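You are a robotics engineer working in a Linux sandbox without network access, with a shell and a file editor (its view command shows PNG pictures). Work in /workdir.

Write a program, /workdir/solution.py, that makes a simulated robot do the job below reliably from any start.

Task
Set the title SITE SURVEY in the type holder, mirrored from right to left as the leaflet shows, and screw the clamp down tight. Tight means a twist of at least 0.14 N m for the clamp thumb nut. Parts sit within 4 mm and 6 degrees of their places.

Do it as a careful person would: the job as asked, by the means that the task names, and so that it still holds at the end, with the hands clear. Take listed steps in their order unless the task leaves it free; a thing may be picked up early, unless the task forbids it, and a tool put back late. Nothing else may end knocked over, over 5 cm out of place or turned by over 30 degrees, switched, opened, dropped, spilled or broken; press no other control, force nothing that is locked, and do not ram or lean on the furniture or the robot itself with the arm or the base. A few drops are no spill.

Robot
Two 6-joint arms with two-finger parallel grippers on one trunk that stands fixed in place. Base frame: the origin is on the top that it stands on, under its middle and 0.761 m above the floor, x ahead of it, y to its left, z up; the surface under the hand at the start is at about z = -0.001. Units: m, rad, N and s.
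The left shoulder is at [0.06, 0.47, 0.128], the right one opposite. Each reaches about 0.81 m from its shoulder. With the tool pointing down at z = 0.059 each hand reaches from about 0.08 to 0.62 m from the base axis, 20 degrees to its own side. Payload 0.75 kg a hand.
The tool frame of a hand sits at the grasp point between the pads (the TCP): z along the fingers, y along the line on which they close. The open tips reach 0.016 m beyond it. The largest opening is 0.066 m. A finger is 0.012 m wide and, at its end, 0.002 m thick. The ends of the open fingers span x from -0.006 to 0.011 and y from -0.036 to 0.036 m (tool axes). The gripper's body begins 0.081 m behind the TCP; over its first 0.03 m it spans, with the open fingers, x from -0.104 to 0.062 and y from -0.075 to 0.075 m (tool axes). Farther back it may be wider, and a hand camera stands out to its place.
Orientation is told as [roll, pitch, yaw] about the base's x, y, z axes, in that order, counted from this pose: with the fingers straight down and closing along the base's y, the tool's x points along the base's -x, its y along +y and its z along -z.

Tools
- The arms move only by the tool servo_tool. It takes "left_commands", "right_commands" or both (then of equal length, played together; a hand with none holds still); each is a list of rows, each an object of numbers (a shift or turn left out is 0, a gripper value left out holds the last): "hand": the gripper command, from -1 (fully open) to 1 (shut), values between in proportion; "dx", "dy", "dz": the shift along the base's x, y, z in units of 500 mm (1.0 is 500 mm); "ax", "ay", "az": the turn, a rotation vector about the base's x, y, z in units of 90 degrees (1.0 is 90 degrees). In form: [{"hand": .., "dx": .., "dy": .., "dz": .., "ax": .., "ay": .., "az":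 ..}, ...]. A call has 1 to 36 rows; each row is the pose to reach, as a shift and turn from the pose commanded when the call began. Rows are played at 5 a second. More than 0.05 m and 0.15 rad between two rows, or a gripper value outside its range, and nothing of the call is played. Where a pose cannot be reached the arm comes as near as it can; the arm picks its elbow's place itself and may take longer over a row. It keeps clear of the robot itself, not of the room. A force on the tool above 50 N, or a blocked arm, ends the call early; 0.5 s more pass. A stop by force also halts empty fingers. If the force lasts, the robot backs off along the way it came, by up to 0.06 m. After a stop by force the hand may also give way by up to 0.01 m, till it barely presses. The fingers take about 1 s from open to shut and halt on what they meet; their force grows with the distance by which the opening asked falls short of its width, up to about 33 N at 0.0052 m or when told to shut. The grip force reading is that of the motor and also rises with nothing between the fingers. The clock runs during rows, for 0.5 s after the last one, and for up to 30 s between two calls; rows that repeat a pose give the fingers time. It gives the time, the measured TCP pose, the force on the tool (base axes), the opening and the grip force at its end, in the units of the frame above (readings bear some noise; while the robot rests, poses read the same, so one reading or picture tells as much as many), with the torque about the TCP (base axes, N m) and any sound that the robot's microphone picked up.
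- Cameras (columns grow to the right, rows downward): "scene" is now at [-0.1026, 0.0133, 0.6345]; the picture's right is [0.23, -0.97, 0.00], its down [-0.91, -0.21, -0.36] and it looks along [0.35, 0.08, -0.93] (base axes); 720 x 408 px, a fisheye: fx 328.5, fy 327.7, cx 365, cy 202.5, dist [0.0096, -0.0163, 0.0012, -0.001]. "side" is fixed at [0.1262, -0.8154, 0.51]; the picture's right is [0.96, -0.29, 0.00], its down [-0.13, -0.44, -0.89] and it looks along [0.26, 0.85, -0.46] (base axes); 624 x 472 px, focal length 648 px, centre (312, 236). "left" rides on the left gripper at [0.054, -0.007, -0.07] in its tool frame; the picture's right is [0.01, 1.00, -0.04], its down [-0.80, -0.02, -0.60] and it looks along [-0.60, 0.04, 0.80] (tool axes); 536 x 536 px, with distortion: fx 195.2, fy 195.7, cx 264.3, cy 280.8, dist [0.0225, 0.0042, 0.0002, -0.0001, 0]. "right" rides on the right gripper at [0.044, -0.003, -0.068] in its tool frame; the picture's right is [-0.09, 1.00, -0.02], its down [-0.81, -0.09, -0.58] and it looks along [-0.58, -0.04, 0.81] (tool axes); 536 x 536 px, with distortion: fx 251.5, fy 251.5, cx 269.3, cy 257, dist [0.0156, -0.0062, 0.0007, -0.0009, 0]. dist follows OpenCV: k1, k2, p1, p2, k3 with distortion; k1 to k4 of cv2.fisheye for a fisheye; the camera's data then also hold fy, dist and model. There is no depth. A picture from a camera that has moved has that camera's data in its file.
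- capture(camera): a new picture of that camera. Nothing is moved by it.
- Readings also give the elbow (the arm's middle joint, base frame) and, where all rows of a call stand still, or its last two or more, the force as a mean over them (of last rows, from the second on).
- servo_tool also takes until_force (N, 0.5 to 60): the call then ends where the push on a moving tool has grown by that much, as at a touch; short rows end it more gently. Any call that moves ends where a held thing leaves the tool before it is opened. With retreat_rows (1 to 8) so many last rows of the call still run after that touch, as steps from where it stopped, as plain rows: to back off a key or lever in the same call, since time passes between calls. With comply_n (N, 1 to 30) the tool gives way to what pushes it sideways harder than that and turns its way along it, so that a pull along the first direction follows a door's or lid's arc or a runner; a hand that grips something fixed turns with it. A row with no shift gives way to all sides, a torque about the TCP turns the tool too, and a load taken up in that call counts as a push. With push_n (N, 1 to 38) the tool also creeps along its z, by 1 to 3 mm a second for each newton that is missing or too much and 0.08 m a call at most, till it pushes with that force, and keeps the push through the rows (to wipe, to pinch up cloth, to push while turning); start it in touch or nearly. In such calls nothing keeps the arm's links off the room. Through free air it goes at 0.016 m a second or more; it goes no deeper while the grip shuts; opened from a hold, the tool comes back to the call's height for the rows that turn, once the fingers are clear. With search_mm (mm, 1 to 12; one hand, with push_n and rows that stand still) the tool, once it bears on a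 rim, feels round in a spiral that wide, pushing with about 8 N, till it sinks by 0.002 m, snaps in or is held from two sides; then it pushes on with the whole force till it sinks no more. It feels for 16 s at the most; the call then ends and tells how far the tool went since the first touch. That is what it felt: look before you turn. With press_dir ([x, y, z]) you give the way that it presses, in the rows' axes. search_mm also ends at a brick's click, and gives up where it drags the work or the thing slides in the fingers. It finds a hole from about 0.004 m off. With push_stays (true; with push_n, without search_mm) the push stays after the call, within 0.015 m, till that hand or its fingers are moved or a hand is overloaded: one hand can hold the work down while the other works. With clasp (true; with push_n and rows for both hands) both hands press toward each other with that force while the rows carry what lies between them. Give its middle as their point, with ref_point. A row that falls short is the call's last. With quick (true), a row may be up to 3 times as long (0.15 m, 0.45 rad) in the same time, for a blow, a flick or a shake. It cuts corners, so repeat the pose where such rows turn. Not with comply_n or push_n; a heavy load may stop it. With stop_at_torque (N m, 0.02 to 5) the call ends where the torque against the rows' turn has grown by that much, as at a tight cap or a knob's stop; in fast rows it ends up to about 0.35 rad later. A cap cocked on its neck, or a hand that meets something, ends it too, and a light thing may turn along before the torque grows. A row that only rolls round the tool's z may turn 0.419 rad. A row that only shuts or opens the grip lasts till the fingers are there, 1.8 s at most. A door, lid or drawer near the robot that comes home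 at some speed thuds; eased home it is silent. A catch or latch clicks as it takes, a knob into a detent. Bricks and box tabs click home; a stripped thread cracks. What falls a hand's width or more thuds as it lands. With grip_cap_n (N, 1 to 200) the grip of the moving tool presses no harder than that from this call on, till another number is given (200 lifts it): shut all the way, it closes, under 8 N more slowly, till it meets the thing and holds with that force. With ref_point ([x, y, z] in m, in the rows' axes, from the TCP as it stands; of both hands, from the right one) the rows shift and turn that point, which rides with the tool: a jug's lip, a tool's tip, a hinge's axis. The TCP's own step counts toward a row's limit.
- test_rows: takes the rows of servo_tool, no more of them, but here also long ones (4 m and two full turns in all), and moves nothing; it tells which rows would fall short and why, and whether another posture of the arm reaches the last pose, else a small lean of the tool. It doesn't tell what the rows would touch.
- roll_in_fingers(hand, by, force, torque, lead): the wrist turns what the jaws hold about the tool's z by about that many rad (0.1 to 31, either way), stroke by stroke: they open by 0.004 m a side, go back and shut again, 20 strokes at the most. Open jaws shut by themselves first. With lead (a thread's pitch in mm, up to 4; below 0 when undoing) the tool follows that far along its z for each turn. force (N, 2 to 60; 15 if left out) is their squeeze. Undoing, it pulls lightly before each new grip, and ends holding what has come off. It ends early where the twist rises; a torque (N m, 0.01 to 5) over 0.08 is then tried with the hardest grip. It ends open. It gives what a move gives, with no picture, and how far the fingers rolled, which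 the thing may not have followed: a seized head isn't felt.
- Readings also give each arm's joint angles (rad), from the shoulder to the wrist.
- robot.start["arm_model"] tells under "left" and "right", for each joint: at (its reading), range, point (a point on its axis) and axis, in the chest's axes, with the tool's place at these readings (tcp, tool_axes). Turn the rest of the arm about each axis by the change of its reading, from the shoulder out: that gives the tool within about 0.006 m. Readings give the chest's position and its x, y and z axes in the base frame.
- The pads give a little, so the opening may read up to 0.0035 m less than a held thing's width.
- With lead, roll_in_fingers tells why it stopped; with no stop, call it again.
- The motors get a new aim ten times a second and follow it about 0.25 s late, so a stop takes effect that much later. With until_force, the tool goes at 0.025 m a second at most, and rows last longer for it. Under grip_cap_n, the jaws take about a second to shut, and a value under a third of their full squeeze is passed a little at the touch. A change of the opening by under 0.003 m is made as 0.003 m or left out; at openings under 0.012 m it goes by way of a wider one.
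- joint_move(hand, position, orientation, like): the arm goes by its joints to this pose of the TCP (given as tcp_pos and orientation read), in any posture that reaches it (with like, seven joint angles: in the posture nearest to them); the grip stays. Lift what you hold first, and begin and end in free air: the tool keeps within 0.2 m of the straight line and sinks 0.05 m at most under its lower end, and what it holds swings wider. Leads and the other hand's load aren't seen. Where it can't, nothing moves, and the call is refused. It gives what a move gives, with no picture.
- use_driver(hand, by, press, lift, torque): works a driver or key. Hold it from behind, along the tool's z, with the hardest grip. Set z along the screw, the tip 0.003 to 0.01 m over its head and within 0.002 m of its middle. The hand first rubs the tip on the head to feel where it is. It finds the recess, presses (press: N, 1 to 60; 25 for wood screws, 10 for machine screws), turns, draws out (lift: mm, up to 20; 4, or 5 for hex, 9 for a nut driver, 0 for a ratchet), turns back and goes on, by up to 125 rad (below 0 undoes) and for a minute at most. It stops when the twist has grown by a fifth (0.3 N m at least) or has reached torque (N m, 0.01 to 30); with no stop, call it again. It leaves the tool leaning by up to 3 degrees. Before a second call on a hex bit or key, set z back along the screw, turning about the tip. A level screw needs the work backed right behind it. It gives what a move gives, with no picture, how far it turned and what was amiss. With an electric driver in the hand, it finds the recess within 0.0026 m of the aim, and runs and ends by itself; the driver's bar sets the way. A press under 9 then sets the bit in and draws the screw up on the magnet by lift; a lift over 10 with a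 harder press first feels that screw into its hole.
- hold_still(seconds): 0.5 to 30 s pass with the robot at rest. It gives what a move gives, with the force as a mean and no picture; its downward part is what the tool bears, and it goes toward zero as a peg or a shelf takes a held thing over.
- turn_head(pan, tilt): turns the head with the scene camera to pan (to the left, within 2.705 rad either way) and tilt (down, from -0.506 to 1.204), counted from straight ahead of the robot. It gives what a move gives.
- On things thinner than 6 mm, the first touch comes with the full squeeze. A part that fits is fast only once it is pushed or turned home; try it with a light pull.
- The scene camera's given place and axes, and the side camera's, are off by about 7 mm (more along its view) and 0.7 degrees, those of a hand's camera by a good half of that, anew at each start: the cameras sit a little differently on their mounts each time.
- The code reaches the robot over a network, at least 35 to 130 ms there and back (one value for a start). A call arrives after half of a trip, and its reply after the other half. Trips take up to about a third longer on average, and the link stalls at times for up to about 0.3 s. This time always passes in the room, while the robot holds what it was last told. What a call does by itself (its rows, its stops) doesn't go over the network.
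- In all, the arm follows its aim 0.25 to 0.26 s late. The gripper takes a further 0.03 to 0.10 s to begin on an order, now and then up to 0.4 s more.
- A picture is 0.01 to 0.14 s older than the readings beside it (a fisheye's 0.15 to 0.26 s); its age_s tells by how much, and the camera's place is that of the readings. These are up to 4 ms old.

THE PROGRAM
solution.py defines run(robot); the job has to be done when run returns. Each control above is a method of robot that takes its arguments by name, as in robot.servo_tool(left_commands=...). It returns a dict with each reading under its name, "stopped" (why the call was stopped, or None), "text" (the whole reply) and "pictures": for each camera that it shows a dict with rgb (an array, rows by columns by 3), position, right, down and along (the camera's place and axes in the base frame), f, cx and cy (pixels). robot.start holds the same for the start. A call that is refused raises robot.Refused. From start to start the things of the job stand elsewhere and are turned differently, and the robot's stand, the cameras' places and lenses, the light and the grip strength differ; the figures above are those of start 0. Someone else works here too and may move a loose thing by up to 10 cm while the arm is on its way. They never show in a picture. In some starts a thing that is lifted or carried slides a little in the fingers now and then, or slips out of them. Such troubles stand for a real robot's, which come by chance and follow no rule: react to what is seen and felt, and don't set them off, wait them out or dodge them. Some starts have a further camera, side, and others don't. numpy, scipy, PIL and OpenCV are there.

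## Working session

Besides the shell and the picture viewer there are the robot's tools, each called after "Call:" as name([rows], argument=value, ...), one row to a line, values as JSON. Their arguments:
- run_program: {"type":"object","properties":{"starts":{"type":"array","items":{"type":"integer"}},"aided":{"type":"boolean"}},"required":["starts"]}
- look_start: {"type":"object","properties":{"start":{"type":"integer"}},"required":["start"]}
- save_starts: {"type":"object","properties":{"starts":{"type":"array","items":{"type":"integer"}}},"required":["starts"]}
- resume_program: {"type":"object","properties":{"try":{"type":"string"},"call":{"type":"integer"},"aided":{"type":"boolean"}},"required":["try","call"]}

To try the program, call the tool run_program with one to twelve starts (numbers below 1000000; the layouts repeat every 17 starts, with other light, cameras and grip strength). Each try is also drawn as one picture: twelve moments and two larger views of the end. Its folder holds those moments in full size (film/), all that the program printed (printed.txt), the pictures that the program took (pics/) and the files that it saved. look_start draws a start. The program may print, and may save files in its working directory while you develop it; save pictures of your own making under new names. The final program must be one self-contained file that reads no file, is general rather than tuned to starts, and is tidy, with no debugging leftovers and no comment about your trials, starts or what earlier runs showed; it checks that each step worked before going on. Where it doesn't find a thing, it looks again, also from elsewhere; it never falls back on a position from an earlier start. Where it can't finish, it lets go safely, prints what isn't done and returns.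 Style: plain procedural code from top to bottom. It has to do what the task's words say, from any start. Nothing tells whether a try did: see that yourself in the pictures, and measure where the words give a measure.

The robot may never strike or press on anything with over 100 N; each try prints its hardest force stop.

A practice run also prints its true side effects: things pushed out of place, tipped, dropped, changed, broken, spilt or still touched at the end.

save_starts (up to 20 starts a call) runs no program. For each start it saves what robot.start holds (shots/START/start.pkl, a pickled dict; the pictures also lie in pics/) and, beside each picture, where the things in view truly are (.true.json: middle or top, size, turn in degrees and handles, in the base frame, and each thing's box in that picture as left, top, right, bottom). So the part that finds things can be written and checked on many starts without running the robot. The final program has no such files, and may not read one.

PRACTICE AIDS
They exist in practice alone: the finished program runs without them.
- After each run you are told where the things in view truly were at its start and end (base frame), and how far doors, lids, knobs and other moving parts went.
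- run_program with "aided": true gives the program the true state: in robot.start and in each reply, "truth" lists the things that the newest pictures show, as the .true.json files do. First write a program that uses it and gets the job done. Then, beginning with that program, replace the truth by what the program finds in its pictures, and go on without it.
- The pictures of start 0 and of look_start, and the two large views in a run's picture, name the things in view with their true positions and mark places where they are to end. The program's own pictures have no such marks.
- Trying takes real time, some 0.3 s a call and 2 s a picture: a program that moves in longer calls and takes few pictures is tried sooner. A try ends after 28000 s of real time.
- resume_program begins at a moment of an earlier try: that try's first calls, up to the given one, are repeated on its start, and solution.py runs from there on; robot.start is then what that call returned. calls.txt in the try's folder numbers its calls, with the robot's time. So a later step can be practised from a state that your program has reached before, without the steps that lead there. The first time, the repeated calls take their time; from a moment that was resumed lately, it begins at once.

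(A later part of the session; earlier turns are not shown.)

```bash
cd /workdir && cat src/e_*.py src/f_*.py
```

```text
# ---------------------------------------------------------------- finding the parts

def ground_at(place):
    on_mat = MAT_X[0] < place[0] < MAT_X[1] and MAT_Y[0] < place[1] < MAT_Y[1]
    return 0.0 if on_mat else -MAT_THICKNESS


def standing(kind, place, yaw=0.0):
    """The frame of a part that stands upright at this place."""
    return pose([place[0], place[1], ground_at(place) + SIZES[kind][2] / 2], turn(yaw * EZ))


def sight_quality(view, points):
    """Best where the camera looks straight down, and nil where it doesn't see the point."""
    return sample(view['free'], project(view, points)) * np.maximum(unit(view['camera'][:3, 3] - points)[..., 2], 0) ** 6


def best_views(views, place, count):
    around = place + lattice([12, 12, 0], 12)
    qualities = [sight_quality(view, around).min() for view in views]
    return [views[i] for i in np.argsort(qualities)[::-1][:count] if qualities[i] > 0.05]


def level_grid(height):
    """Points, 2 apart and at this height, all over the mat and the table round it."""
    return np.stack(np.meshgrid(np.arange(-270, 200, 2), np.arange(-420, 420, 2), [height], indexing='ij'), -1)[:, :, 0]


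def contrast_of(change):
    return np.hypot(1.6 * change.mean(2), 2 * (change[..., 2] - change[..., 0]))


def overview(views):
    """Two maps as seen from above: how each point's tone differs from its surroundings, and whether it stands out."""
    points = level_grid(12)
    total, weights = 0, 0.02
    for view in views:
        top = sample(blur(view['rgb'], 0.8), project(view, points))
        tone = np.log(top + 30) - np.log(cv2.medianBlur(top.astype(np.uint8), 33) + 30.0)
        weight = cv2.erode(sight_quality(view, points), np.ones((5, 5)))[..., None]
        total = total + weight * np.dstack([tone, np.clip((contrast_of(tone) - 0.15) / 0.35, 0, 1)])
        weights = weights + weight
    return (total / weights)[..., :3], (total / weights)[..., 3]


def spots(job, standing_out):
    """Marks on the map the middles of small things that stand out, other than the known ones."""
    points = level_grid(12)
    boxes = [(part['frame'], SIZES[part['kind']]) for part in known_parts(job)]
    for frame, size in boxes + BAR_RESTS + [(pose(HANDLE[0]), HANDLE[1])]:
        standing_out = standing_out * (distance_to(frame, size, points + (frame[2, 3] - 12) * EZ) > 3)
    bumps = blur(standing_out, 2.5)
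    return (bumps == cv2.dilate(bumps, np.ones((11, 11)))) & (bumps > 0.25)


FACE_HALF = 13


@functools.cache
def face_patterns():
    """The letters' faces at every turn and the nut's top, a pixel to the millimetre, with their masks."""
    x, y = np.mgrid[-FACE_HALF:FACE_HALF + 1, -FACE_HALF:FACE_HALF + 1].reshape(2, -1)
    labels, shades, masks = [(NUT, 0.0)], [np.tanh(np.hypot(x, y) - BORE)], [np.hypot(x, y) < SIZES[NUT][0] / 2 - 1.5]
    for kind in GLYPHS:
        for yaw in np.radians(np.arange(0, 360, 10)):
            up, left = x * np.cos(yaw) + y * np.sin(yaw), y * np.cos(yaw) - x * np.sin(yaw)
            labels.append((kind, yaw))
            shades.append(-np.tanh(glyph_distance(kind, up, left)))
            masks.append((np.abs(up) < BODY / 2 - 1.2) & (np.abs(left) < WIDTHS[kind] / 2 - 0.9))
    masks = np.array(masks, np.float32)
    shades = masks * (shades - (shades * masks).sum(1, keepdims=True) / masks.sum(1, keepdims=True))
    return labels, unit(shades).astype(np.float32).T, masks.T


def read_face(view, place, reach=10):
    """Which letter or nut stands upright near this place: its kind, its frame, and the likeness."""
    labels, shades, masks = face_patterns()
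    shifts = lattice([reach + FACE_HALF] * 2 + [0], 1).reshape(2 * (reach + FACE_HALF) + 1, -1, 3)
    middle = np.r_[place[:2], ground_at(place) + TYPE_HEIGHT]
    top = sample(view['rgb'][..., 0], project(view, middle + shifts))
    windows = np.lib.stride_tricks.sliding_window_view(top - top.mean(), (2 * FACE_HALF + 1,) * 2).reshape(-1, len(masks))
    areas = masks.sum(0)
    likeness = windows @ shades / np.sqrt(windows ** 2 @ masks - (windows @ masks) ** 2 / areas + 25 * areas)
    evidence = -np.sqrt(areas) * np.log(1 - np.maximum(likeness, 0) ** 2)
    where, which = np.unravel_index(evidence.argmax(), evidence.shape)
    kind, yaw = labels[which]
    pixel = project(view, middle + lattice([reach, reach, 0], 1)[where])
    return kind, standing(kind, on_level(view, pixel, ground_at(place) + SIZES[kind][2])[0], yaw), likeness[where, which]


def spacer_fit(views, place, up):
    """The best fit of a plain grey spacer with this axis up: its frame, and the share of its edges found."""
    rest = shifted(resting_frames(SPACER, place, [up])[0], ground_at(place) * EZ)
    frames = frames_around(rest, lattice([7.5, 7.5, 0], 1.5), np.radians(np.arange(0, 180, 10)))
    frame, share = search(views, edges_of(SPACER), frames)
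    half = SIZES[SPACER] / 2
    top = sample(views[0]['rgb'], project(views[0], apply(frame, lattice((half - 2.2) * (1 - up), 1) + half * up)))
    return frame, share * (top.std(0).max() < 15 and brassiness(top.mean(0)) < 0.3)


def upright_part(views, place):
    """The letter, nut or spacer that stands upright near this place, or None."""
    views = best_views(views, place, 3)
    if not views:
        return None
    kind, frame, likeness = max((read_face(view, place) for view in views[:2]), key=lambda found: found[2])
    frame, share = fit(views, edges_of(kind), frame)
    if likeness > 0.84 and share > (0.62 if kind in ORDER or likeness < 0.92 else 0.4):
        return {'kind': kind, 'frame': frame}
    frame, share = spacer_fit(views, place, EZ)
    if share > 0.66 and share > spacer_fit(views, place, EX)[1] + 0.03:
        return {'kind': SPACER, 'frame': frame}
    return None


def random_rests(size, place, floors, count=40000):
    """Frames of a box that rests near this place on one of these floors, half of them flat on a face."""
    chance = np.random.default_rng(0)
    axes = Rotation.from_quat(chance.normal(size=(count, 4))).as_matrix()
    faces = chance.choice(Rotation.create_group('O').as_matrix(), count // 2)
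    axes[::2] = Rotation.from_rotvec(np.outer(chance.uniform(0, np.pi, count // 2), EZ)).as_matrix() @ faces
    frames = np.tile(np.eye(4), (count, 1, 1))
    frames[:, :3, :3] = axes
    frames[:, :2, 3] = place[:2] + chance.normal(0, 5, (count, 2))
    frames[:, 2, 3] = chance.choice(floors, count) + np.abs(axes[:, 2]) @ size / 2
    return frames


def glyph_likeness(views, kind, frame):
    """How well the view that faces a letter best shows its raised glyph; None if no view faces it."""
    face = lattice([BODY / 2 - 1.5, WIDTHS[kind] / 2 - 1, 0], 0.5) + (TYPE_HEIGHT / 2 - RELIEF) * EZ
    sights = [unit(apply(inverse(frame), view['camera'][:3, 3]) - face.mean(0)) for view in views]
    sight, view = max(zip(sights, views), key=lambda pair: pair[0][2])
    if sight[2] < 0.15:
        return None
    seen = sample(view['rgb'][..., 0], project(view, apply(frame, face + lattice([0, 0, 1], 0.5)[:, None])))
    passing = np.linspace(face, face + RELIEF * sight / sight[2], 6)
    shade = -np.tanh(glyph_distance(kind, passing[..., 0], passing[..., 1]).min(0))
    return np.max(np.mean(seen * (shade - shade.mean()), 1) / (shade.std() * np.hypot(seen.std(1), 12)))


def tumbled_part(views, place, kind, floors):
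    """The best fit of this letter, spacer or nut in any attitude: its frame and a measure of trust."""
    relief = RELIEF * EZ * (kind in GLYPHS)
    size = SIZES[kind] - relief
    edges, hints = (tumbled_nut_edges(), knurl_edges()) if kind == NUT else (box_edges(-size / 2, size / 2), ())
    body, share = search(views, edges, random_rests(size, place, floors), FREELY, 12, hints)
    DEBUG('tumbled', repr(kind), share, DEBUG_offset(np.eye(4), body))
    if kind == NUT:
        return pose(body[:3, 3], turn(np.arctan2(body[1, 2], body[0, 2]) * EZ) @ turn(tilt_of(body) * EY)), share
    if kind == SPACER:
        colour = np.mean([sample(view['rgb'], project(view, body[None, :3, 3]))[0] for view in views], 0)
        return body @ pose(axes=turn(np.pi * EX * (body[2, 2] < 0.3 * body[0, 2]))), share * (brassiness(colour) < 0.3)
    frames = [body @ pose(axes=turn(quarters * np.pi / 2 * EY)) @ way @ pose(relief / 2)
              for quarters in range(4) for way in (np.eye(4), HALF_TURN)]
    likeness = [glyph_likeness(views, kind, frame) or 0.3 for frame in frames]
    DEBUG('tumbled', kind, share, np.round(likeness, 2))
    return frames[np.argmax(likeness)], share + 0.3 * (max(likeness) - 0.3)


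def seek_holder(views, expected):
    frames = frames_around(expected, lattice([4, 4, 0], 1), np.radians(np.arange(-2, 2.1, 1)))
    frame, share = search(best_views(views, expected[:3, 3], 4), edges_of(HOLDER), frames)
    DEBUG('holder', share, DEBUG_offset(np.eye(4), frame))
    if share < 0.45:
        raise Mishap('the type holder was not found')
    return frame


def darkest_strip(views, left_out):
    """The frame of the darkest strip of the bar's size that lies before the robot and beside this box."""
    points = level_grid(14)[20:, 60:-60]
    total, weights = 0, 0.02
    for view in views:
        dark = ~view['mat'] & (view['rgb'][..., 2] < np.median(view['rgb'][view['mat'], 2]))
        weight = sight_quality(view, points)
        total, weights = total + weight * sample(dark.astype(np.float32), project(view, points)), weights + weight
    dark = total / weights * (distance_to(*left_out, points) > 0)
    around, yaws, matches = np.dstack(np.mgrid[-90:91:2, -90:91:2]), np.radians(np.arange(-90, 90, 5)), []
    for yaw in yaws:
        beyond = np.max(np.abs(around @ turn(yaw * EZ)[:2, :2]) - SIZES[BAR][:2] / 2, 2)
        matches.append(cv2.filter2D(dark, -1, 1.5 * (beyond < 0) - 0.5 * (beyond < 10), borderType=cv2.BORDER_CONSTANT))
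    which, row, column = np.unravel_index(np.argmax(matches), np.shape(matches))
    return pose(points[row, column] - SIZES[BAR][2] / 2 * EZ, turn(yaws[which] * EZ))


def seek_bar(job, views):
    """The bar lies on the mat, perhaps with one end on a rest, or else anyhow on the holder.
    Gives it in a list, which is empty if it is not found."""
    for rough, roll in ((darkest_strip(views, (shifted(job['holder'], 50 * EX), (190, 220, 100))), 0),
                        (job['holder'] @ pose([STUD_X - BORE_X, 0, STUD_TOP + 3]), 0.15),
                        (darkest_strip(views, (shifted(job['holder'], 60 * EX), (160, 220, 100))), 0.25)):
        near = [view for end in apply(rough, bore_mouths(BAR)) for view in best_views(views, end, 3)]
        frames = np.vstack([frames_around(rough @ pose(axes=turn(angle * EY)), lattice([6, 6, 3], 1.5) * [1, 1, 2],
                                          np.radians(np.arange(-6, 6.1, 1.5))) for angle in {-roll, 0, roll}])
        freedom = np.vstack([FREELY[[0, 1, 2, 5]], np.c_[np.zeros((2, 3)), rough[:3, :2].T * [[0.1], [roll]]]])
        fits = [search(near, edges_of(BAR), frames @ way, freedom) for way in (np.eye(4), HALF_TURN)]
        frame, share = max(fits, key=lambda found: found[1])
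        DEBUG('bar', [round(float(f[1]), 2) for f in fits], DEBUG_offset(np.eye(4), frame), np.degrees(tilt_of(frame)))
        if share > 0.6:
            return [{'kind': BAR, 'frame': frame}]
    return []


def distance_to(frame, size, points):
    """How far points lie outside a box; negative inside it."""
    beyond = np.abs(apply(inverse(frame), points)) - np.asarray(size) / 2
    return np.linalg.norm(np.maximum(beyond, 0), axis=-1) + np.minimum(beyond.max(-1), 0)


def brassiness(rgb):
    return np.log((rgb[..., :2].min(-1) + 10) / (rgb[..., 2] + 10))


def prominence(job, views, place):
    """How clearly a place differs from its surroundings on all sides, or has the shape of a missing grey part."""
    angles = np.linspace(0, 2 * np.pi, 24, endpoint=False)
    middles = place + np.vstack([np.zeros(3), 26 * np.c_[np.cos(angles), np.sin(angles), 0 * angles]])
    views, scores = among(job, best_views(views, place, 3)), [0]
    for view in views:
        tones = np.log(sample(view['rgb'], project(view, middles[:, None] + lattice([4, 4, 0], 2))).mean(1) + 30)
        scores.append(np.percentile(np.linalg.norm(tones[1:] - tones[0], axis=1), 15))
    fits = [tumbled_part(views, place, kind, floors_near(job, place)) for kind in missing(job, [SPACER, NUT, NUT]) if views]
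    return np.median(scores) + sum(3 * max(trust - 0.55, 0) for frame, trust in fits if is_vacant(job, frame[:3, 3]))


def take_stock(job, views):
    """Lists the loose parts that stand upright. Gives the spots where something else may lie, first
    those that are prominent and were not there at the first look."""
    job['holder'] = seek_holder(among(job, views), job['holder'])
    job['parts'] = seek_bar(job, views) if BAR in ORDER[len(job['mounted']):] else []
    tones, standing_out = overview(views)
    for point in level_grid(12)[spots(job, standing_out)]:
        part = upright_part(views, point + ground_at(point) * EZ)
        if part and is_vacant(job, part['frame'][:3, 3]) and not over_holder(job, part['frame'][:3, 3]):
            job['parts'].append(part)
    others = spots(job, standing_out)
    strays = [point + ground_at(point) * EZ for point in level_grid(12)[others]]
    prominences = [prominence(job, views, place) for place in strays]
    novelty = contrast_of(blur(tones - job.setdefault('first_tones', tones), 1.5))[others]
    job['unknown'] = [place for place, value in zip(strays, prominences) if value > 0.45]
    DEBUG('stock', ' '.join('%s(%d,%d)' % (p['kind'], *p['frame'][:2, 3]) for p in job['parts']))
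    DEBUG('strays', len(strays), ' '.join('%.2f+%.2f(%d,%d)' % (prominences[i], novelty[i], *strays[i][:2]) for i in np.argsort(-(novelty + 0.3) * prominences)[:6]), 'missing', missing(job))
    return [strays[i] for i in np.argsort(-(novelty + 0.3) * prominences)]


def over_holder(job, place):
    return distance_to(job['holder'], (np.ptp(PLATE_X) + 6, 2 * PLATE_END + 6, 200), place) < 0


def known_parts(job):
    """The loose parts and those that sit on the holder."""
    return job['parts'] + [{'kind': kind, 'frame': job['holder'] @ seat} for kind, seat in zip(ORDER, job['mounted'])]


def obstacles(job, part=None):
    """Boxes round all known things but this part."""
    boxes = SURROUNDINGS + [(job['holder'] @ pose(middle), size) for middle, size in HOLDER_BOXES]
    return boxes + [(other['frame'], SIZES[other['kind']]) for other in known_parts(job) if other is not part]


def floors_near(job, place):
    """The heights of the things on which a part may rest near this place."""
    tops = [frame[2, 3] + np.abs(frame[2, :3]) @ size / 2 for frame, size in obstacles(job)
            if distance_to(frame, size, np.r_[place[:2], frame[2, 3]]) < 15]
    return np.unique(np.round([top for top in tops if top < 40]))


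def unreadable(job, views):
    """The numbers of those letters in the row whose faces do not show: they are gone, or something lies on them."""
    frames = [(index, job['holder'] @ seat) for index, seat in enumerate(job['mounted']) if ORDER[index] in GLYPHS]
    return [index for index, frame in frames if all(
        glyph_likeness([view], ORDER[index], near) < 0.7
        for view in best_views(views, frame[:3, 3], 1) for near in frames_around(frame, lattice([1, 2, 0], 1)))]


def among(job, views, part=None):
    """The views, told of all that may hide this part."""
    return [dict(view, boxes=obstacles(job, part)) for view in views]


def is_vacant(job, place):
    """Whether a place lies outside all known things."""
    return all(distance_to(*box, place) > 2 for box in obstacles(job))


def is_near(place, others):
    return any(np.linalg.norm(place[:2] - other[:2]) < 10 for other in others)


def missing(job, wanted=ORDER):
    """The kinds of which fewer parts are known than are wanted."""
    known = [part['kind'] for part in known_parts(job)]
    return [kind for kind in dict.fromkeys(wanted) if known.count(kind) < wanted.count(kind)]


# ---------------------------------------------------------------- choosing grips

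TRAVEL_HEIGHT = 58.0
SLIGHT_LEANS = np.radians(np.arange(-16, 17, 4))
# Points on a shut finger, and on the fingers' rail, the camera and the bracket opposite it.
FINGER_HULL = np.array([(x, y, TIP_Z - back) for back in (0, 3, 6, 10, 15, 22, 30, 40, 50, 60)
                        for x in np.linspace(TIP_X[0] - 0.36 * back, TIP_X[1] + 0.3 * back, 3 + back // 8)
                        for y in (0.085 * back, 0.5 + 0.5 * back)])
HAND_HULL = np.array([(x, y, z) for x, z, half in ((-25, -73, 75), (22, -73, 75), (52, -71, 12), (63, -84, 12), (-114, -125, 28),
                                                   (-104, -103, 28), (-85, -110, 28), (-65, -118, 28))
                      for y in np.linspace(-half, half, 2 + half // 8)])
BODY_MARGIN = 7.0


def finger_hull(gap):
    """Points on the outside of the fingers."""
    return np.vstack([(FINGER_HULL + gap / 2 * EY) * [1, side, 1] for side in (-1, 1)])


def width_in(kind, grip):
    return SIZES[kind] @ grip[:3, 1] ** 2


def top_of(kind, frame):
    return apply(frame, upper_side(frame) * SIZES[kind] / 2)


def has_room(arm, kind, frame, grip, gaps, boxes, margin):
    """Whether a hand round a part keeps off the boxes at each of these gaps, and its camera sees past them."""
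    scale, tool = arm['cal'][SCALE], frame @ grip
    fingers = np.vstack([finger_hull(gap * scale) for gap in gaps])
    hull = apply(tool, np.vstack([fingers, HAND_HULL]) / scale)
    margins = margin + BODY_MARGIN * (np.arange(len(hull)) >= len(fingers))
    return (unhidden({'camera': tool @ mount_of(arm, arm['cal']), 'boxes': boxes}, top_of(kind, frame)[None])[0]
            and all((distance_to(*box, hull) > margins).all() for box in boxes))


def raised(arm, tool, height=TRAVEL_HEIGHT):
    """The tool pose, lifted till the fingertips are at this height."""
    return shifted(tool, max(height - apply(tool, TIP_Z / arm['cal'][SCALE] * EZ)[2], 0) * EZ)


def lean_of(tool):
    return np.pi - tilt_of(tool)


def strain(arm, tool):
    """How awkward it is to work at this pose; infinite where the arm can't. A stretched arm is unsteady."""
    if lean_of(tool) > 0.88:
        return np.inf
    margin = min(joint_margin(arm, tool), joint_margin(arm, shifted(tool, 25 * EZ)))
    if margin < 0.03:
        return np.inf
    stretch = 0.12 / np.sin((joints_for(arm, tool)[2] - CRANK) / 2)
    return lean_of(tool) * (0.3 + lean_of(tool)) + stretch + 0.6 * max(0.25 - margin, 0)


def grip_on(arm, closing, approach, point, across=np.mean(TIP_X)):
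    """The tool's pose in a part's frame when the fingertips meet at this point of the part."""
    axes = np.array([np.cross(closing, approach), closing, approach]).T
    return pose(point, axes) @ pose(np.array([-across, 0, -TIP_Z]) / arm['cal'][SCALE])


def best_move(job, part, options, frame=None, margin=1.5):
    """The easiest of the options (arm, grip, goal, extra cost) for which the hand has room; or None.
    With a frame, the part is thought to lie there."""
    frame = part['frame'] if frame is None else frame
    boxes, ranked = obstacles(job, part), []
    for arm, grip, goal, extra in options:
        cost = extra + strain(arm, frame @ grip)
        if cost < np.inf:
            ranked.append((cost + strain(arm, goal @ grip), arm, grip, goal))
    for cost, arm, grip, goal in sorted(ranked, key=lambda option: option[0]):
        width = width_in(part['kind'], grip)
        if cost < np.inf and has_room(arm, part['kind'], goal, grip, [width + 7], boxes, margin):
            for opening in width + np.array([16, 11, 4 + 2 * margin]):
                if has_room(arm, part['kind'], frame, grip, np.linspace(width, opening, 3), boxes, margin):
                    return {'part': part, 'arm': arm, 'grip': grip, 'goal': goal, 'width': width,
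                            'opening': opening, 'cost': cost}
    return None


def setting_options(job, kind, slot):
    """Grips across a piece's body that clear the holder's wall and the piece set before it."""
    _, width, height = SIZES[kind]
    options = []
    for goal in [slot, slot @ HALF_TURN] if kind in 'SI ' else [slot]:
        aside = max(6.8 - width / 2, 0) * goal[1, :3]
        for arm, closing, lean in itertools.product(job['arms'], (EX, -EX), SLIGHT_LEANS):
            point = aside + (WALL_TOP - FLOOR + 3 - height / 2 + 5 * abs(lean)) * EZ
            grip = grip_on(arm, closing, turn(lean * EX) @ -EZ, point)
            options.append((arm, grip, goal, 0.1 * (goal @ grip)[1, 0]))
    return options


def bar_options(job, goal):
    """Grips across the bar's middle; a shallow one serves where it has come to lie beside the type."""
    return [(arm, grip_on(arm, closing, turn(lean * EX) @ -EZ, height * EZ), goal, height)
            for arm, closing, lean, height in itertools.product(job['arms'], (EX, -EX), SLIGHT_LEANS, (0.5, 1.6))]


def nut_options(job, goal):
    """Grips from any side that end with the camera in front of the holder."""
    options = []
    for arm, yaw, lean in itertools.product(job['arms'], np.radians(np.arange(0, 360, 30)), SLIGHT_LEANS):
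        about = pose(axes=turn(yaw * EZ))
        options.append((arm, about @ grip_on(arm, EY, turn(lean * EY) @ -EZ, 3 * EZ), goal @ inverse(about), 0))
    return options


def shifting_options(job, kind, frame, goals):
    """Any grips that bring a part from this frame to one of the goals; one from face to foot comes last."""
    closings = [turn(yaw * EZ) @ EX for yaw in np.radians(np.arange(0, 360, 30 if kind == NUT else 90))] + [EZ, -EZ]
    middle = (kind == NUT) * (COLLAR_TOP + SIZES[NUT][2] / 2) / 2 * EZ
    options = []
    for closing, lean in itertools.product(closings, np.radians(np.arange(-180, 180, 5))):
        approach = turn(lean * closing) @ (EX if closing[2] else -EZ)
        if abs(frame[2, :3] @ closing) < 0.5 and frame[2, :3] @ approach < -0.64 and SIZES[kind] @ closing ** 2 < 40:
            for arm, goal in itertools.product(job['arms'], goals):
                slants = np.arccos(np.clip([-frame[2, :3] @ approach, -goal[2, :3] @ approach], -1, 1))
                if slants.max() < 0.88 and slants.sum() < np.arccos(min(goal[2, :3] @ frame[2, :3], 1)) + 0.7:
                    grip = grip_on(arm, closing, approach, middle + 2.3 * slants[0] * frame[2, :3])
                    options.append((arm, grip, goal, slants @ slants + abs(closing[2])))
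    return options


def free_spots(job, part):
    """Places on the mat with room for a part, those that both arms reach most easily first."""
    room = SIZES[part['kind']].max() / 2 + 18.5
    boxes = obstacles(job, part)[2:] + [(pose(place), (20, 20, 20)) for place in job['unknown']]
    places = lattice([140, 300, 0], 10)
    space = np.min([distance_to(frame, size, places + 10 * EZ) for frame, size in boxes], 0)
    shoulders = [base_to_mat(pose(shoulder_of(arm)), arm['cal'])[:2, 3] for arm in job['arms']]
    farther = np.max([np.linalg.norm(places[:, :2] - shoulder, axis=1) for shoulder in shoulders], 0)
    cost = np.maximum(farther * job['arms'][0]['cal'][SCALE], 540) - 2 * np.minimum(space, room + 15)
    chosen = []
    for index in np.argsort(cost):
        if space[index] > room and all(np.linalg.norm(places[index] - other) > 45 for other in chosen):
            chosen.append(places[index])
    return chosen


def resting_frames(kind, place, ups):
    """Frames of a part that rests at this place with one of these of its axes pointing up."""
    frames = []
    for up, yaw in itertools.product(ups, np.radians(np.arange(0, 360, 45))):
        aside = np.roll(up, 1)
        axes = turn(yaw * EZ) @ [aside, np.cross(up, aside), up]
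        frames.append(pose([place[0], place[1], SIZES[kind] @ np.abs(up) / 2], axes))
    return frames


def upper_side(frame):
    """That axis of a part which points most nearly up."""
    return max((EX, EY, EZ, -EX, -EY, -EZ), key=lambda axis: frame[2, :3] @ axis)


def freeing_move(job, part):
    """A move to a free spot for a part that is in the way or hemmed in, or None. If need be it is gripped
    nearer to its top or its sides, and with less room to spare."""
    kind, up = part['kind'], upper_side(part['frame'])
    goals = [goal for place in free_spots(job, part)[:2] for goal in resting_frames(kind, place, [up])[::4]]
    rises = np.linspace(0, SIZES[kind] @ np.abs(up) / 2 - 3 - RELIEF * max(up[2], 0), 3)
    options = [(arm, shifted(grip, rise * part['frame'][2, :3] + aside * grip[:3, 0]), goal, cost + (rise + abs(aside)) / 4)
               for arm, grip, goal, cost in shifting_options(job, kind, part['frame'], goals)
               for rise in rises for aside in (0, -4, 4)]
    return best_move(job, part, options) or best_move(job, part, options, margin=0.3)


def staging_move(job, part, options):
    """A move to a free spot that brings a part nearer to being taken by one of the options: it is
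    turned face up by a quarter turn, or else laid where that can be done."""
    kind, up = part['kind'], upper_side(part['frame'])
    for place in free_spots(job, part)[:5]:
        if up[2] < 0:
            better = resting_frames(kind, place, (EX, EY, -EX, -EY))
        else:
            better = [goal for goal in resting_frames(kind, place, [EZ]) if best_move(job, part, options, goal)]
        move = best_move(job, part, shifting_options(job, kind, part['frame'], better))
        if not move:
            handier = [goal for goal in resting_frames(kind, place, [up])
                       if best_move(job, part, shifting_options(job, kind, goal, better), goal)]
            move = best_move(job, part, shifting_options(job, kind, part['frame'], handier))
        if move:
            return move
    return freeing_move(job, part)
```

```bash
cd /workdir && cat src/g_*.py src/i_*.py
```

```text
# ---------------------------------------------------------------- looking around

def travel(arm, tool, gap=None, height=TRAVEL_HEIGHT):
    """Lifts the hand and brings it over a pose, once the other arm is out of the way."""
    park(arm['other'])
    arm['busy'] = True
    now = tool_pose(arm)
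    way = [raised(arm, now, height)] * int(raised(arm, now, height)[2, 3] > now[2, 3] + 5)
    go(arm, *way, raised(arm, tool, height), gap=gap)


def park(arm):
    if arm['busy']:
        go(arm, raised(arm, tool_pose(arm), 90), tool_pose(arm, arm['parked']), speed=45)
        arm['busy'] = False


def survey(arm, shift):
    """Pictures of this arm's half of the mat; they also calibrate the arm."""
    views = []
    for x, y in ((-50, 320), (80, 320), (115, 190), (75, 55), (10, 190), (-50, 60), (-160, 40), (-105, 180),
                 (-170, 190), (-160, 310)):
        travel(arm, pose(np.array([x, y * arm['side'], 150]) + shift, TOOL_DOWN), FULL_GAP)
        views.append(look(arm))
    anchor_grid(arm, views)
    if not sum(find_fingertips(arm, view) for view in views[:4]):
        raise Mishap('the %s camera does not show its fingertips' % arm['name'])
    for view in views:
        prepare(view, view['camera'] @ inverse(mount_of(arm, arm['cal'])))
        DEBUG_view(arm, dict(view, survey=True))
    DEBUG('cal', arm['cal'][:5], np.degrees(arm['cal'][5:14]), arm['cal'][14:17])
    return views


def look_from(job, arm, place, yaw):
    """A close, slanting view of a place; at no yaw the camera is on the robot's side of it."""
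    axes = turn(yaw * EZ) @ TOOL_DOWN
    travel(arm, pose(place + 25 * axes[:, 0], axes), FULL_GAP, 60 if over_holder(job, place) else 45)
    return look(arm)


def nearest_arm(job, place):
    return max(job['arms'], key=lambda arm: joints_for(arm, pose(place, TOOL_DOWN))[2])


def inspect(job, place):
    """Looks at a place from all sides, and lists a missing part that lies there."""
    arm = nearest_arm(job, place)
    straight = joints_for(arm, pose(place, TOOL_DOWN))[5]
    views = among(job, [look_from(job, arm, place, arm['side'] * (roll - straight)) for roll in (2.4, 1.2, 0, -1.2, -2.4)])
    part, trust = upright_part(views, place), 0.0
    if part is None or len(floors_near(job, place)) > 2:
        fits = [(*tumbled_part(views, place, kind, floors_near(job, place)), kind)
                for kind in missing(job, ORDER + list(SPARE_LETTERS)) if kind != BAR]
        frame, trust, kind = max(fits, key=lambda found: found[1], default=(None, 0.0, None))
        part = {'kind': kind, 'frame': frame} if trust > 0.6 else None
    DEBUG('inspect', place, trust, part and (part['kind'], DEBUG_offset(np.eye(4), part['frame']), DEBUG_truth(arm, part['frame'])))
    if part and is_vacant(job, part['frame'][:3, 3]):
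        job['parts'].append(part)
    else:
        job['clutter'].append(place)


def look_around(job):
    """Finds the holder and the upright parts anew, each time from somewhat other places. Gives the
    places where others may lie: first where they were seen last, and those searched before at the end."""
    shift = min(job['surveys'], 1) * turn(2.4 * job['surveys'] * EZ) @ [15, 0, -15]
    job['surveys'] += 1
    views, earlier = [], job['parts']
    for arm in sorted(job['arms'], key=lambda arm: not arm['busy']):
        views += survey(arm, shift)
    job['parts'] = []
    strays = [place for place in take_stock(job, views)
              if joints_for(nearest_arm(job, place), pose(place, TOOL_DOWN))[2] < JOINT_HIGH[2] - 0.05]
    lost = [np.r_[part['frame'][:2, 3], FLOOR + 10] for part in earlier if part['kind'] in missing(job)]
    searched = [place for place in job['clutter'] if not is_near(place, strays[:1])]
    strays.sort(key=lambda place: is_near(place, searched) - is_near(place, lost))
    covered = [apply(job['holder'], job['mounted'][index][:3, 3]) for index in unreadable(job, views)]
    DEBUG('covered', covered)
    return covered[:2] + strays[:1] + [place for place in lost if over_holder(job, place)] + strays[1:]


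def refit_holder(job, views):
    """The holder has a little play between its stops."""
    frame, share = fit(among(job, views), edges_of(HOLDER), job['holder'], LEVEL / [5, 5, 1, 1, 1, 30], (2, 1, 0.6))
    DEBUG('refit', share, DEBUG_offset(np.eye(4), frame))
    if share > 0.4:
        job['holder'] = frame


# ---------------------------------------------------------------- handling

GRIP_FORCE, FULL_FORCE = 20, 200


def relocate(job, arm, part, reach, ways=(np.eye(4),)):
    """Looks at a part from close by and corrects its frame; it may lie any of these ways round."""
    views, shifts = among(job, [look(arm)], part), lattice([reach, reach, 0], 1)
    fits = [search(views, part_edges(part), frames_around(part['frame'] @ way, shifts, (0, -0.08, 0.08)), LEVEL, 2) for way in ways]
    frame, share = max(fits, key=lambda found: found[1])
    DEBUG('relocate', repr(part['kind']), share, DEBUG_offset(part['frame'], frame))
    if share < (0.3 if over_holder(job, frame[:3, 3]) or tilt_of(frame) > 0.5 else 0.5):
        raise Mishap('the part %r is no longer where it was' % part['kind'])
    if share > 0.5:
        part['frame'] = frame


def in_fingers(tool, shift, pitch):
    """How a held part may move: it slides between the pads and pivots about the line they close on."""
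    axes = tool[:3, :3].T
    return np.block([[axes * [[shift / 2], [0.3], [shift]], 0 * axes], [0 * axes, axes * [[0.01], [pitch], [0.01]]]])


def pick_up(job, move):
    """Grips a part, anew if the hand sinks or rises while the fingers close, and notes how it sits in them."""
    arm, part, scale = move['arm'], move['part'], move['arm']['cal'][SCALE]
    force, tolerance = (FULL_FORCE, 1.0) if part['kind'] == BAR else (GRIP_FORCE, 1.7)
    DEBUG('MOVE', repr(part['kind']), arm['name'], 'cost', move['cost'], 'lean', np.degrees([lean_of(part['frame'] @ move['grip']), lean_of(move['goal'] @ move['grip'])]), 'j3', np.array([joints_for(arm, f @ move['grip'])[2] for f in (part['frame'], move['goal'])]), 'opening', move['opening'], part['frame'][:3, 3], 'to', move['goal'][:3, 3])
    travel(arm, part['frame'] @ move['grip'], move['opening'] * scale)
    relocate(job, arm, part, 4)
    go(arm, shifted(part['frame'] @ move['grip'], 1.5 * EZ), speed=20)
    for attempt in range(5):
        if attempt:
            relax(arm, move['opening'] * scale)
        relocate(job, arm, part, 2)
        settle(arm, part['frame'] @ move['grip'], (0.9, 0.9, 0.6 * tolerance))
        relax(arm, 0, grip_cap_n=force)
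        DEBUG('gripped', arm['gap'] / scale, move['width'], arm['reply'][arm['name'] + '_grasp_force'], DEBUG_offset(part['frame'] @ move['grip'], tool_pose(arm)))
        if abs(offset(tool_pose(arm), part['frame'] @ move['grip'])[2]) < tolerance + 0.1 * attempt:
            break
    if not -4.5 < arm['gap'] / scale - move['width'] < 1.5:
        raise Mishap('the fingers did not close on the part %r' % part['kind'])
    view = look(arm)
    frames = frames_around(part['frame'], lattice([2, 2, 0], 1))
    frame, share = search(among(job, [view], part), part_edges(part), frames, FREELY * [0.3, 0.3, 0.03, 0.03, 0.03, 0.1], 2)
    DEBUG('seat', share, DEBUG_offset(inverse(move['grip']), inverse(view['tool']) @ frame), 'moved', DEBUG_offset(part['frame'], frame))
    if share < 0.3:
        raise Mishap('the part %r is not seen between the fingers' % part['kind'])
    arm['held'] = {'part': part, 'seat': inverse(view['tool']) @ frame, 'gap': arm['gap'], 'share': share,
                   'origin': frame, 'edges': part_edges(part)}


def check_hold(job, arm):
    """Looks how the part sits in the fingers now. Gives the view."""
    held, part = arm['held'], arm['held']['part']
    view, = among(job, [look(arm)], part)
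    tool = view['tool']
    part['frame'] = tool @ held['seat']
    if arm['gap'] < held['gap'] - 5:
        raise Mishap('the part %r slipped out of the fingers' % part['kind'])
    frame, share = fit([view], held['edges'], part['frame'], in_fingers(tool, 0.5, 0.015), (1.5, 1, 0.6))
    if share < 0.8 * held['share']:
        frames = np.array([tool @ pose(shift + TIP_Z * EZ, turn(pitch * EY)) @ pose(-TIP_Z * EZ) @ held['seat']
                           for shift in lattice([8, 0, 8], 1) for pitch in np.radians(np.arange(-24, 25, 4))])
        slid = search([view], held['edges'], frames, in_fingers(tool, 3, 0.1), 5)
        DEBUG('slid?', share, slid[1], DEBUG_offset(held['seat'], inverse(tool) @ slid[0]))
        if slid[1] > max(share + 0.12, 0.55):
            frame, share = slid
    DEBUG('hold', share, DEBUG_offset(held['seat'], inverse(view['tool']) @ frame), 'at', DEBUG_offset(np.eye(4), frame), 'gap', arm['gap'], DEBUG_truth(arm, frame))
    if share < 0.3:
        raise Mishap('the part %r has shifted in the fingers' % part['kind'])
    part['frame'], held['seat'] = frame, inverse(tool) @ frame
    return view


def carrying(arm, frame):
    """The tool pose that brings the held part to this frame."""
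    return frame @ inverse(arm['held']['seat'])


def held_frame(arm):
    return tool_pose(arm) @ arm['held']['seat']


def let_go(arm, wider):
    play(arm, [arm['aim']], gap=arm['gap'] + wider)
    arm['held'] = None
    go(arm, raised(arm, tool_pose(arm)), speed=15)


def put_down(job, arm, goal):
    part = arm['held']['part']
    travel(arm, carrying(arm, goal))
    check_hold(job, arm)
    go(arm, carrying(arm, shifted(goal, 8 * EZ)), speed=20)
    check_hold(job, arm)
    go(arm, carrying(arm, shifted(goal, -1 * EZ)), speed=4, free=False)
    for _ in range(3):
        DEBUG('down', DEBUG_offset(goal, held_frame(arm)))
        if held_frame(arm)[2, 3] > goal[2, 3] + 0.6:
            nudge(arm, carrying(arm, shifted(goal, -1 * EZ)), free=False)
    part['frame'] = pose(np.r_[held_frame(arm)[:2, 3], goal[2, 3]], goal[:3, :3])
    let_go(arm, 10)
    relocate(job, arm, part, 4, (np.eye(4), HALF_TURN))


def drag_clear(job, part):
    """Presses the shut fingers on a part and draws it to where it has most room."""
    body = apply(part['frame'], lattice([1, 1, 1], 0.25) * SIZES[part['kind']] / 2)

    def room(way):
        spaces = np.min([distance_to(*box, np.linspace(body + 4 * way, body + 16 * way, 4)) for box in obstacles(job, part)[2:]], 0)
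        return np.minimum(spaces, 15).mean() + 5 * min(spaces.min(), -1)

    way = max((turn(yaw * EZ) @ EY for yaw in np.radians(np.arange(0, 360, 15))), key=room)
    top = top_of(part['kind'], part['frame'])
    arm = nearest_arm(job, top)
    tool = min((grip_on(arm, closing, -EZ, top) for closing in (way, -way)), key=lambda tool: strain(arm, tool))
    DEBUG('DRAG', repr(part['kind']), top, way)
    travel(arm, tool, 4)
    go(arm, shifted(tool, 5 * EZ), speed=15)
    go(arm, shifted(tool, -6 * EZ), shifted(tool, 20 * way - 6 * EZ), speed=3, free=False)
    DEBUG('dragged', DEBUG_offset(tool, tool_pose(arm)), arm['reply'][arm['name'] + '_contact_force'])
    go(arm, raised(arm, tool_pose(arm)), speed=15)


def shift_part(job, part, move):
    if not move:
        drag_clear(job, part)
        raise Mishap('the part %r had to be dragged clear' % part['kind'])
    pick_up(job, move)
    put_down(job, move['arm'], move['goal'])


def fetch(job, options):
    """Picks up the next part by one of these options, after standing it up or bringing it into reach."""
    kind = ORDER[len(job['mounted'])]
    parts = [part for part in job['parts'] if part['kind'] == kind]
    parts = [part for part in parts if over_holder(job, part['frame'][:3, 3])] or parts
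    if not parts:
        raise Mishap('the part %r was not found' % kind)
    for _ in range(7):
        moves = [move for move in (best_move(job, part, options) for part in parts) if move]
        if moves:
            move = min(moves, key=lambda move: move['cost'])
            pick_up(job, move)
            return move['arm'], move['goal']
        part = min(parts, key=lambda part: tilt_of(part['frame']))
        shift_part(job, part, staging_move(job, part, options))
    raise Mishap('the part %r could not be brought into reach' % kind)


# ---------------------------------------------------------------- the job

def start_job(robot, job):
    """Parks both arms and finds the mat roughly."""
    arms = [new_arm(robot, name) for name in ('left', 'right')]
    for arm, other in zip(arms, arms[::-1]):
        joint_move(arm, arm['parked'])
        arm.update(other=other, busy=False, held=None)
    origin, yaw, scale = find_mat(robot)
    for arm in arms:
        arm['cal'][ORIGIN], arm['cal'][YAW], arm['cal'][SCALE] = origin, yaw, scale
    job['arms'] = arms


def next_step(job):
    count = len(job['mounted'])
    fallen = [part for part in job['parts'] if over_holder(job, part['frame'][:3, 3])]
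    if any(part['kind'] not in ORDER[count:count + 1] for part in fallen):
        uppermost = max(fallen, key=lambda part: part['frame'][2, 3])
        shift_part(job, uppermost, freeing_move(job, uppermost))
    elif count < len(TITLE):
        set_piece(job)
    elif count == len(TITLE):
        proofread(job)
        lay_bar(job)
    elif ORDER[:count].count(NUT) == job['tight']:
        start_nut(job)
    else:
        tighten_nut(job)


def set_aside(job, arm):
    """Puts the held part down on the nearest free spot, the way up that it is."""
    part, frame = arm['held']['part'], held_frame(arm)
    level = turn(np.cross(frame[:3, :3] @ upper_side(frame), EZ)) @ frame[:3, :3]
    height = SIZES[part['kind']] @ np.abs(upper_side(frame)) / 2
    goals = [pose(place + height * EZ, level) for place in free_spots(job, part)]
    if part['kind'] == BAR or not goals:
        goals = [arm['held']['origin']]
    put_down(job, arm, min(goals, key=lambda goal: strain(arm, carrying(arm, goal)) + np.linalg.norm(goal - frame) / 500))


def free_hands(job):
    """Lets go safely of what a hand holds and lifts it clear."""
    for arm in job['arms']:
        if arm['busy']:
            note(arm, arm['robot'].hold_still(seconds=0.5))
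            if arm['held']:
                arm['held']['part']['frame'] = held_frame(arm)
            if arm['held'] and arm['gap'] > arm['held']['gap'] - 3:
                try:
                    set_aside(job, arm)
                except Mishap as mishap:
                    print('While putting a part aside:', mishap)
            let_go(arm, 8)
            joint_move(arm, aim_for(arm, joints_for(arm, within_reach(arm, raised(arm, tool_pose(arm), 100))), np.zeros(6)))


def take_bearings(job):
    """Finds all parts. The piece set last may have been knocked, and a missing part may have come
    to rest in its place or have tumbled."""
    places, count = look_around(job), len(job['mounted'])
    if 0 < count <= len(TITLE):
        job['mounted'].pop()
    for index in range(len(job['mounted']), len(ORDER)):
        place = apply(job['holder'], seat_of(index)[:3, 3])
        near = [part for part in job['parts'] if part['kind'] == ORDER[index] and over_holder(job, part['frame'][:3, 3])]
        likely = near or index < count or ORDER[index] in missing(job)
        if not (likely and is_seated(job, nearest_arm(job, place), *near[:1])):
            places = [place] * (index < count) + places
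            break
    for place in places[:6]:
        if set(missing(job)) - {BAR} and not is_near(place, [part['frame'][:3, 3] for part in job['parts']]):
            inspect(job, place)


def work(robot, job):
    """Does step after step. After a mishap it frees the hands and looks at everything anew."""
    mishaps = []
    while len(mishaps) < 20 and mishaps.count(len(job['mounted']) + job['tight']) < 6:
        try:
            free_hands(job)
            take_bearings(job)
            while job['tight'] < ORDER.count(NUT):
                DEBUG_checkpoint(job)
                next_step(job)
            return
        except (Mishap, robot.Refused) as mishap:
            print('Looking again, because', mishap)
            mishaps.append(len(job['mounted']) + job['tight'])
            DEBUG('MISHAP', mishap)
            DEBUG_checkpoint(job)
    raise Failure('a step went wrong too often')
```

```bash
cd /workdir && cat src/h_*.py
```

```text
# ---------------------------------------------------------------- the title

def seat_of(index):
    """Where a part belongs in the holder's frame. The title runs from right to left."""
    size = SIZES[ORDER[index]]
    if ORDER[index] == NUT:
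        return pose([STUD_X, (-1) ** index * STUD_Y, FLOOR + SIZES[BAR][2] + size[2] / 2])
    if ORDER[index] == BAR:
        return pose([STUD_X - BORE_X, 0, FLOOR + size[2] / 2])
    edge = sum(SIZES[kind][1] for kind in TITLE[:index]) - CHANNEL_END
    return pose([WALL_X, edge, FLOOR] + size * [-0.5, 0.5, 0.5])


def is_seated(job, arm, part=None):
    """Looks from two sides whether the next part sits in its place, and if so counts it as mounted."""
    kind, seat = ORDER[len(job['mounted'])], seat_of(len(job['mounted']))
    way, most = {BAR: (EZ, 1.5), NUT: (EZ, 9)}.get(kind, (EY, 5))
    place = apply(job['holder'], seat[:3, 3])
    yaws = {BAR: (-1.5, 1.5), NUT: (-0.8, 0), SPACER: (-2, -0.6)}.get(kind, (-1.5, -0.6))
    views = [look_from(job, arm, place + (kind == BAR) * 50 * yaw * EY, yaw) for yaw in yaws]
    refit_holder(job, views)
    home = job['holder'] @ seat
    frames = frames_around(home, np.outer(np.arange(-2, most + 6, 0.5), way))
    frame, share = search(among(job, views, part), edges_of(kind, True), frames, np.diag(np.r_[0.2 + 5 * way, [0.005] * 3]), 2)
    slack = offset(home, frame)[:3] @ way
    DEBUG('SET', repr(kind), share, DEBUG_offset(home, frame), kind in GLYPHS and glyph_likeness(views, kind, frame), DEBUG_truth(None, frame))
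    if share < 0.45 or not -2.5 < slack < most or kind in GLYPHS and glyph_likeness(views, kind, frame) < 0.7:
        return False
    job['parts'] = [other for other in job['parts'] if other is not part]
    job['mounted'].append(shifted(seat, slack * way))
    return True


def set_piece(job):
    """Lowers the next piece into the channel and pushes it against the wall and the row. The last
    one first packs the row to make room for itself."""
    count = len(job['mounted'])
    slack = max(job['mounted'][-1][1, 3] - seat_of(count - 1)[1, 3], 0) if count else 0
    arm, slot = fetch(job, setting_options(job, TITLE[count], job['holder'] @ seat_of(count)))
    part, seat, side = arm['held']['part'], inverse(job['holder']) @ slot, slack + 5

    def beside(x, y, z):
        return carrying(arm, job['holder'] @ shifted(seat, [x, y, z]))

    def height():
        DEBUG('step', DEBUG_offset(job['holder'] @ seat, held_frame(arm)), arm['reply'][arm['name'] + '_contact_force'])
        return held_frame(arm)[2, 3] - slot[2, 3]

    travel(arm, beside(-2.5, side, 30))
    check_hold(job, arm)
    settle(arm, beside(-2.5, side, 30), (1.5, 1.5, 4))
    for _ in range(4):
        go(arm, beside(-2.5, side, 14), speed=10)
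        refit_holder(job, [check_hold(job, arm)])
        if count == len(TITLE) - 1:
            go(arm, beside(-2.5, -2, 14), speed=3, free=False)
            side = 1
            DEBUG('packed', slack, height())
        settle(arm, beside(-2.5, side, 14), (1, max(side / 3, 0.7), 3))
        go(arm, beside(-2.5, side, 4), beside(2, side, 2.5), speed=3, free=False)
        if height() < 7.5:
            go(arm, beside(2, side, -2), speed=3, free=False)
        if height() < 1.5:
            break
    else:
        raise Mishap('the piece %r did not go into the channel' % part['kind'])
    go(arm, beside(1, -2.5, -1), speed=3, free=False)
    DEBUG('pushed', height())
    part['frame'] = slot
    let_go(arm, 7.5)
    if not is_seated(job, arm, part):
        raise Mishap('the piece %r does not stand in its place' % part['kind'])


def proofread(job):
    """Reads the whole row. From a letter that does not show onward, the pieces no longer count as set."""
    places = apply(job['holder'], [(WALL_X / 2, y, FLOOR) for y in (55, 0, -55)])
    wrong = unreadable(job, [look_from(job, nearest_arm(job, place), place, 0) for place in places])
    DEBUG('proofread', wrong)
    if wrong:
        job['parts'] += known_parts(job)[len(job['parts']) + wrong[0]:]
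        del job['mounted'][wrong[0]:]
        raise Mishap('the title does not read as it should')


# ---------------------------------------------------------------- the clamp

STROKE_END = 2.6
TIGHT_TWIST = 0.26


def over_stud(job, axes):
    """The frame in which the next part, turned like this, just touches the studs' tips."""
    count = len(job['mounted'])
    return job['holder'] @ pose([STUD_X, seat_of(count)[1, 3], STUD_TOP], axes) @ pose(-bore_mouths(ORDER[count]).mean(0))


def lower_onto_stud(job, arm, axes, depth):
    """Lines the held part up with the studs and lowers it till they reach this far into it."""
    part = arm['held']['part']

    def sunk(frame):
        return STUD_TOP - apply(frame, bore_mouths(part['kind']))[:, 2].max()

    travel(arm, carrying(arm, over_stud(job, axes)), height=52)
    check_hold(job, arm)
    for _ in range(5):
        go(arm, carrying(arm, shifted(over_stud(job, axes), 6 * EZ)), speed=10)
        refit_holder(job, [check_hold(job, arm)])
        entry = over_stud(job, axes)
        settle(arm, carrying(arm, shifted(entry, 3 * EZ)), (0.5, 0.5, 1.5))
        for push in (1, 2, 3, 4, 4, 4):
            nudge(arm, carrying(arm, shifted(entry, -(push + np.clip(sunk(held_frame(arm)), 0, depth - 2)) * EZ)), free=False)
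            DEBUG('lower', sunk(held_frame(arm)), DEBUG_offset(entry, held_frame(arm)), arm['reply'][arm['name'] + '_contact_force'])
            if sunk(held_frame(arm)) > depth:
                break
        check_hold(job, arm)
        if sunk(part['frame']) > depth - 0.8 and tilt_of(inverse(entry) @ part['frame']) < 0.13:
            return
    raise Mishap('the part %r did not go onto the stud' % part['kind'])


def lay_bar(job):
    """Lays the bar over both studs, with its nose toward the type. The nose is tipped up, so that
    the studs are well in before the finger behind it meets the type; then the bar slides down them."""
    tipped = turn(-0.13 * EY)
    arm, _ = fetch(job, bar_options(job, shifted(over_stud(job, tipped), 3 * EZ)))
    part = arm['held']['part']
    lower_onto_stud(job, arm, tipped, 2.4)
    part['frame'] = job['holder'] @ seat_of(len(job['mounted']))
    let_go(arm, 5)
    if not is_seated(job, arm, part):
        raise Mishap('the bar does not lie flat on the holder')


def start_nut(job):
    """Puts a nut on its stud and starts it on the thread."""
    arm, goal = fetch(job, nut_options(job, over_stud(job, np.eye(3))))
    part, axes = arm['held']['part'], goal[:3, :3]
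    lower_onto_stud(job, arm, axes, 4)
    turning = [over_stud(job, turn(-0.125 * step * EZ) @ axes) for step in range(12)]
    go(arm, *[carrying(arm, shifted(frame, -7.5 * EZ)) for frame in turning], free=False)
    DEBUG('started', DEBUG_offset(goal, held_frame(arm)), arm['reply'][arm['name'] + '_contact_force'])
    relax(arm)
    let_go(arm, 9)
    if not is_seated(job, arm, part):
        raise Mishap('the nut does not sit on its stud')


def around_nut(arm, nut, roll):
    """The tool pose that has the nut in the middle of the pads and the wrist over the stud. The roll
    of the last joint counts clockwise."""
    grip = grip_on(arm, EY, unit(np.array([np.mean(TIP_X), 0, -HAND - TIP_Z])), 4 * EZ)
    return nut @ pose(axes=turn(-(roll + arm['side'] * joints_for(arm, nut @ grip)[5]) * EZ)) @ grip


def roll_to(arm, nut, roll):
    """Rolls the hand round the nut. Gives the twist that it reads then, the joint's friction included."""
    now = -arm['side'] * arm['q'][5]
    rolls = np.linspace(now, roll, int(abs(roll - now) / 0.4) + 2)[1:]
    play(arm, [aim_for(arm, joints_for(arm, around_nut(arm, nut, each)), np.zeros(6)) for each in rolls], quick=True)
    return arm['reply'][arm['name'] + '_torque'][2]


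def nut_on_stud(job, arm):
    """The frame of the nut that was put on last, from a new picture."""
    frames = frames_around(job['holder'] @ shifted(seat_of(len(job['mounted']) - 1), 5 * EZ), lattice([1, 1, 7], 1))
    nut, share = search([look(arm)], edges_of(NUT), frames, FREELY[:3] * [0.1, 0.1, 1, 0, 0, 0], 2)
    DEBUG('nut', nut[2, 3], share, DEBUG_offset(job['holder'] @ seat_of(len(job['mounted']) - 1), nut)[:2], DEBUG_truth(arm, nut))
    if share < 0.45:
        job['mounted'].pop()
        raise Mishap('the nut is not seen on its stud')
    return nut


def twist_nut(arm, nut, friction):
    """One stroke in short steps, which ends when the nut holds. Gives the twist on the nut at its end."""
    roll, twist, resisted = -STROKE_END, 0, 0
    while roll < STROKE_END - 0.2 and twist < TIGHT_TWIST and resisted < 6:
        roll += 0.1 if twist > 0.08 else 0.3
        twist = roll_to(arm, nut, roll) - friction
        resisted += twist > 0.08
        DEBUG(' twist', roll, twist, arm['gap'])
    return twist


def tighten_nut(job):
    """Runs the nut down stroke by stroke, near the bar in short steps, till it takes the full twist."""
    seat = seat_of(len(job['mounted']) - 1)
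    seated = job['holder'] @ seat
    arm = nearest_arm(job, seated[:3, 3])
    opening = (SIZES[NUT][0] + 9) * arm['cal'][SCALE]
    travel(arm, around_nut(arm, seated, 0), opening)
    above = shifted(seated, tool_pose(arm)[:3, 3] - around_nut(arm, seated, 0)[:3, 3])
    friction = np.median([roll_to(arm, above, roll) for roll in np.arange(1, 6) * 0.3])
    roll_to(arm, above, -STROKE_END)
    go(arm, shifted(around_nut(arm, nut_on_stud(job, arm), -STROKE_END), 2 * EZ), speed=10)
    for _ in range(16):
        nut, twist = nut_on_stud(job, arm), 0
        height = nut[2, 3] - seated[2, 3]
        settle(arm, around_nut(arm, nut, -STROKE_END), (1.2, 1.2, 1.2))
        relax(arm, 0, grip_cap_n=GRIP_FORCE if height > 2.6 else FULL_FORCE)
        DEBUG(' grip', apply(inverse(tool_pose(arm)), nut[:3, 3]).round(1), arm['gap'], friction)
        if arm['gap'] < SIZES[NUT][0] * arm['cal'][SCALE] - 4.5:
            raise Mishap('the fingers did not close on the nut')
        if height > 2.6:
            roll_to(arm, shifted(nut, -(2.5 if height > 6 else 1) * EZ), STROKE_END)
            DEBUG(' stroke', arm['reply'][arm['name'] + '_torque'][2])
        else:
            twist = twist_nut(arm, nut, friction)
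        relax(arm, opening)
        if twist >= TIGHT_TWIST:
            go(arm, raised(arm, tool_pose(arm)), speed=15)
            job['mounted'][-1] = seat
            job['tight'] += 1
            return
        roll_to(arm, nut, -STROKE_END)
    raise Mishap('the nut did not come tight')
```

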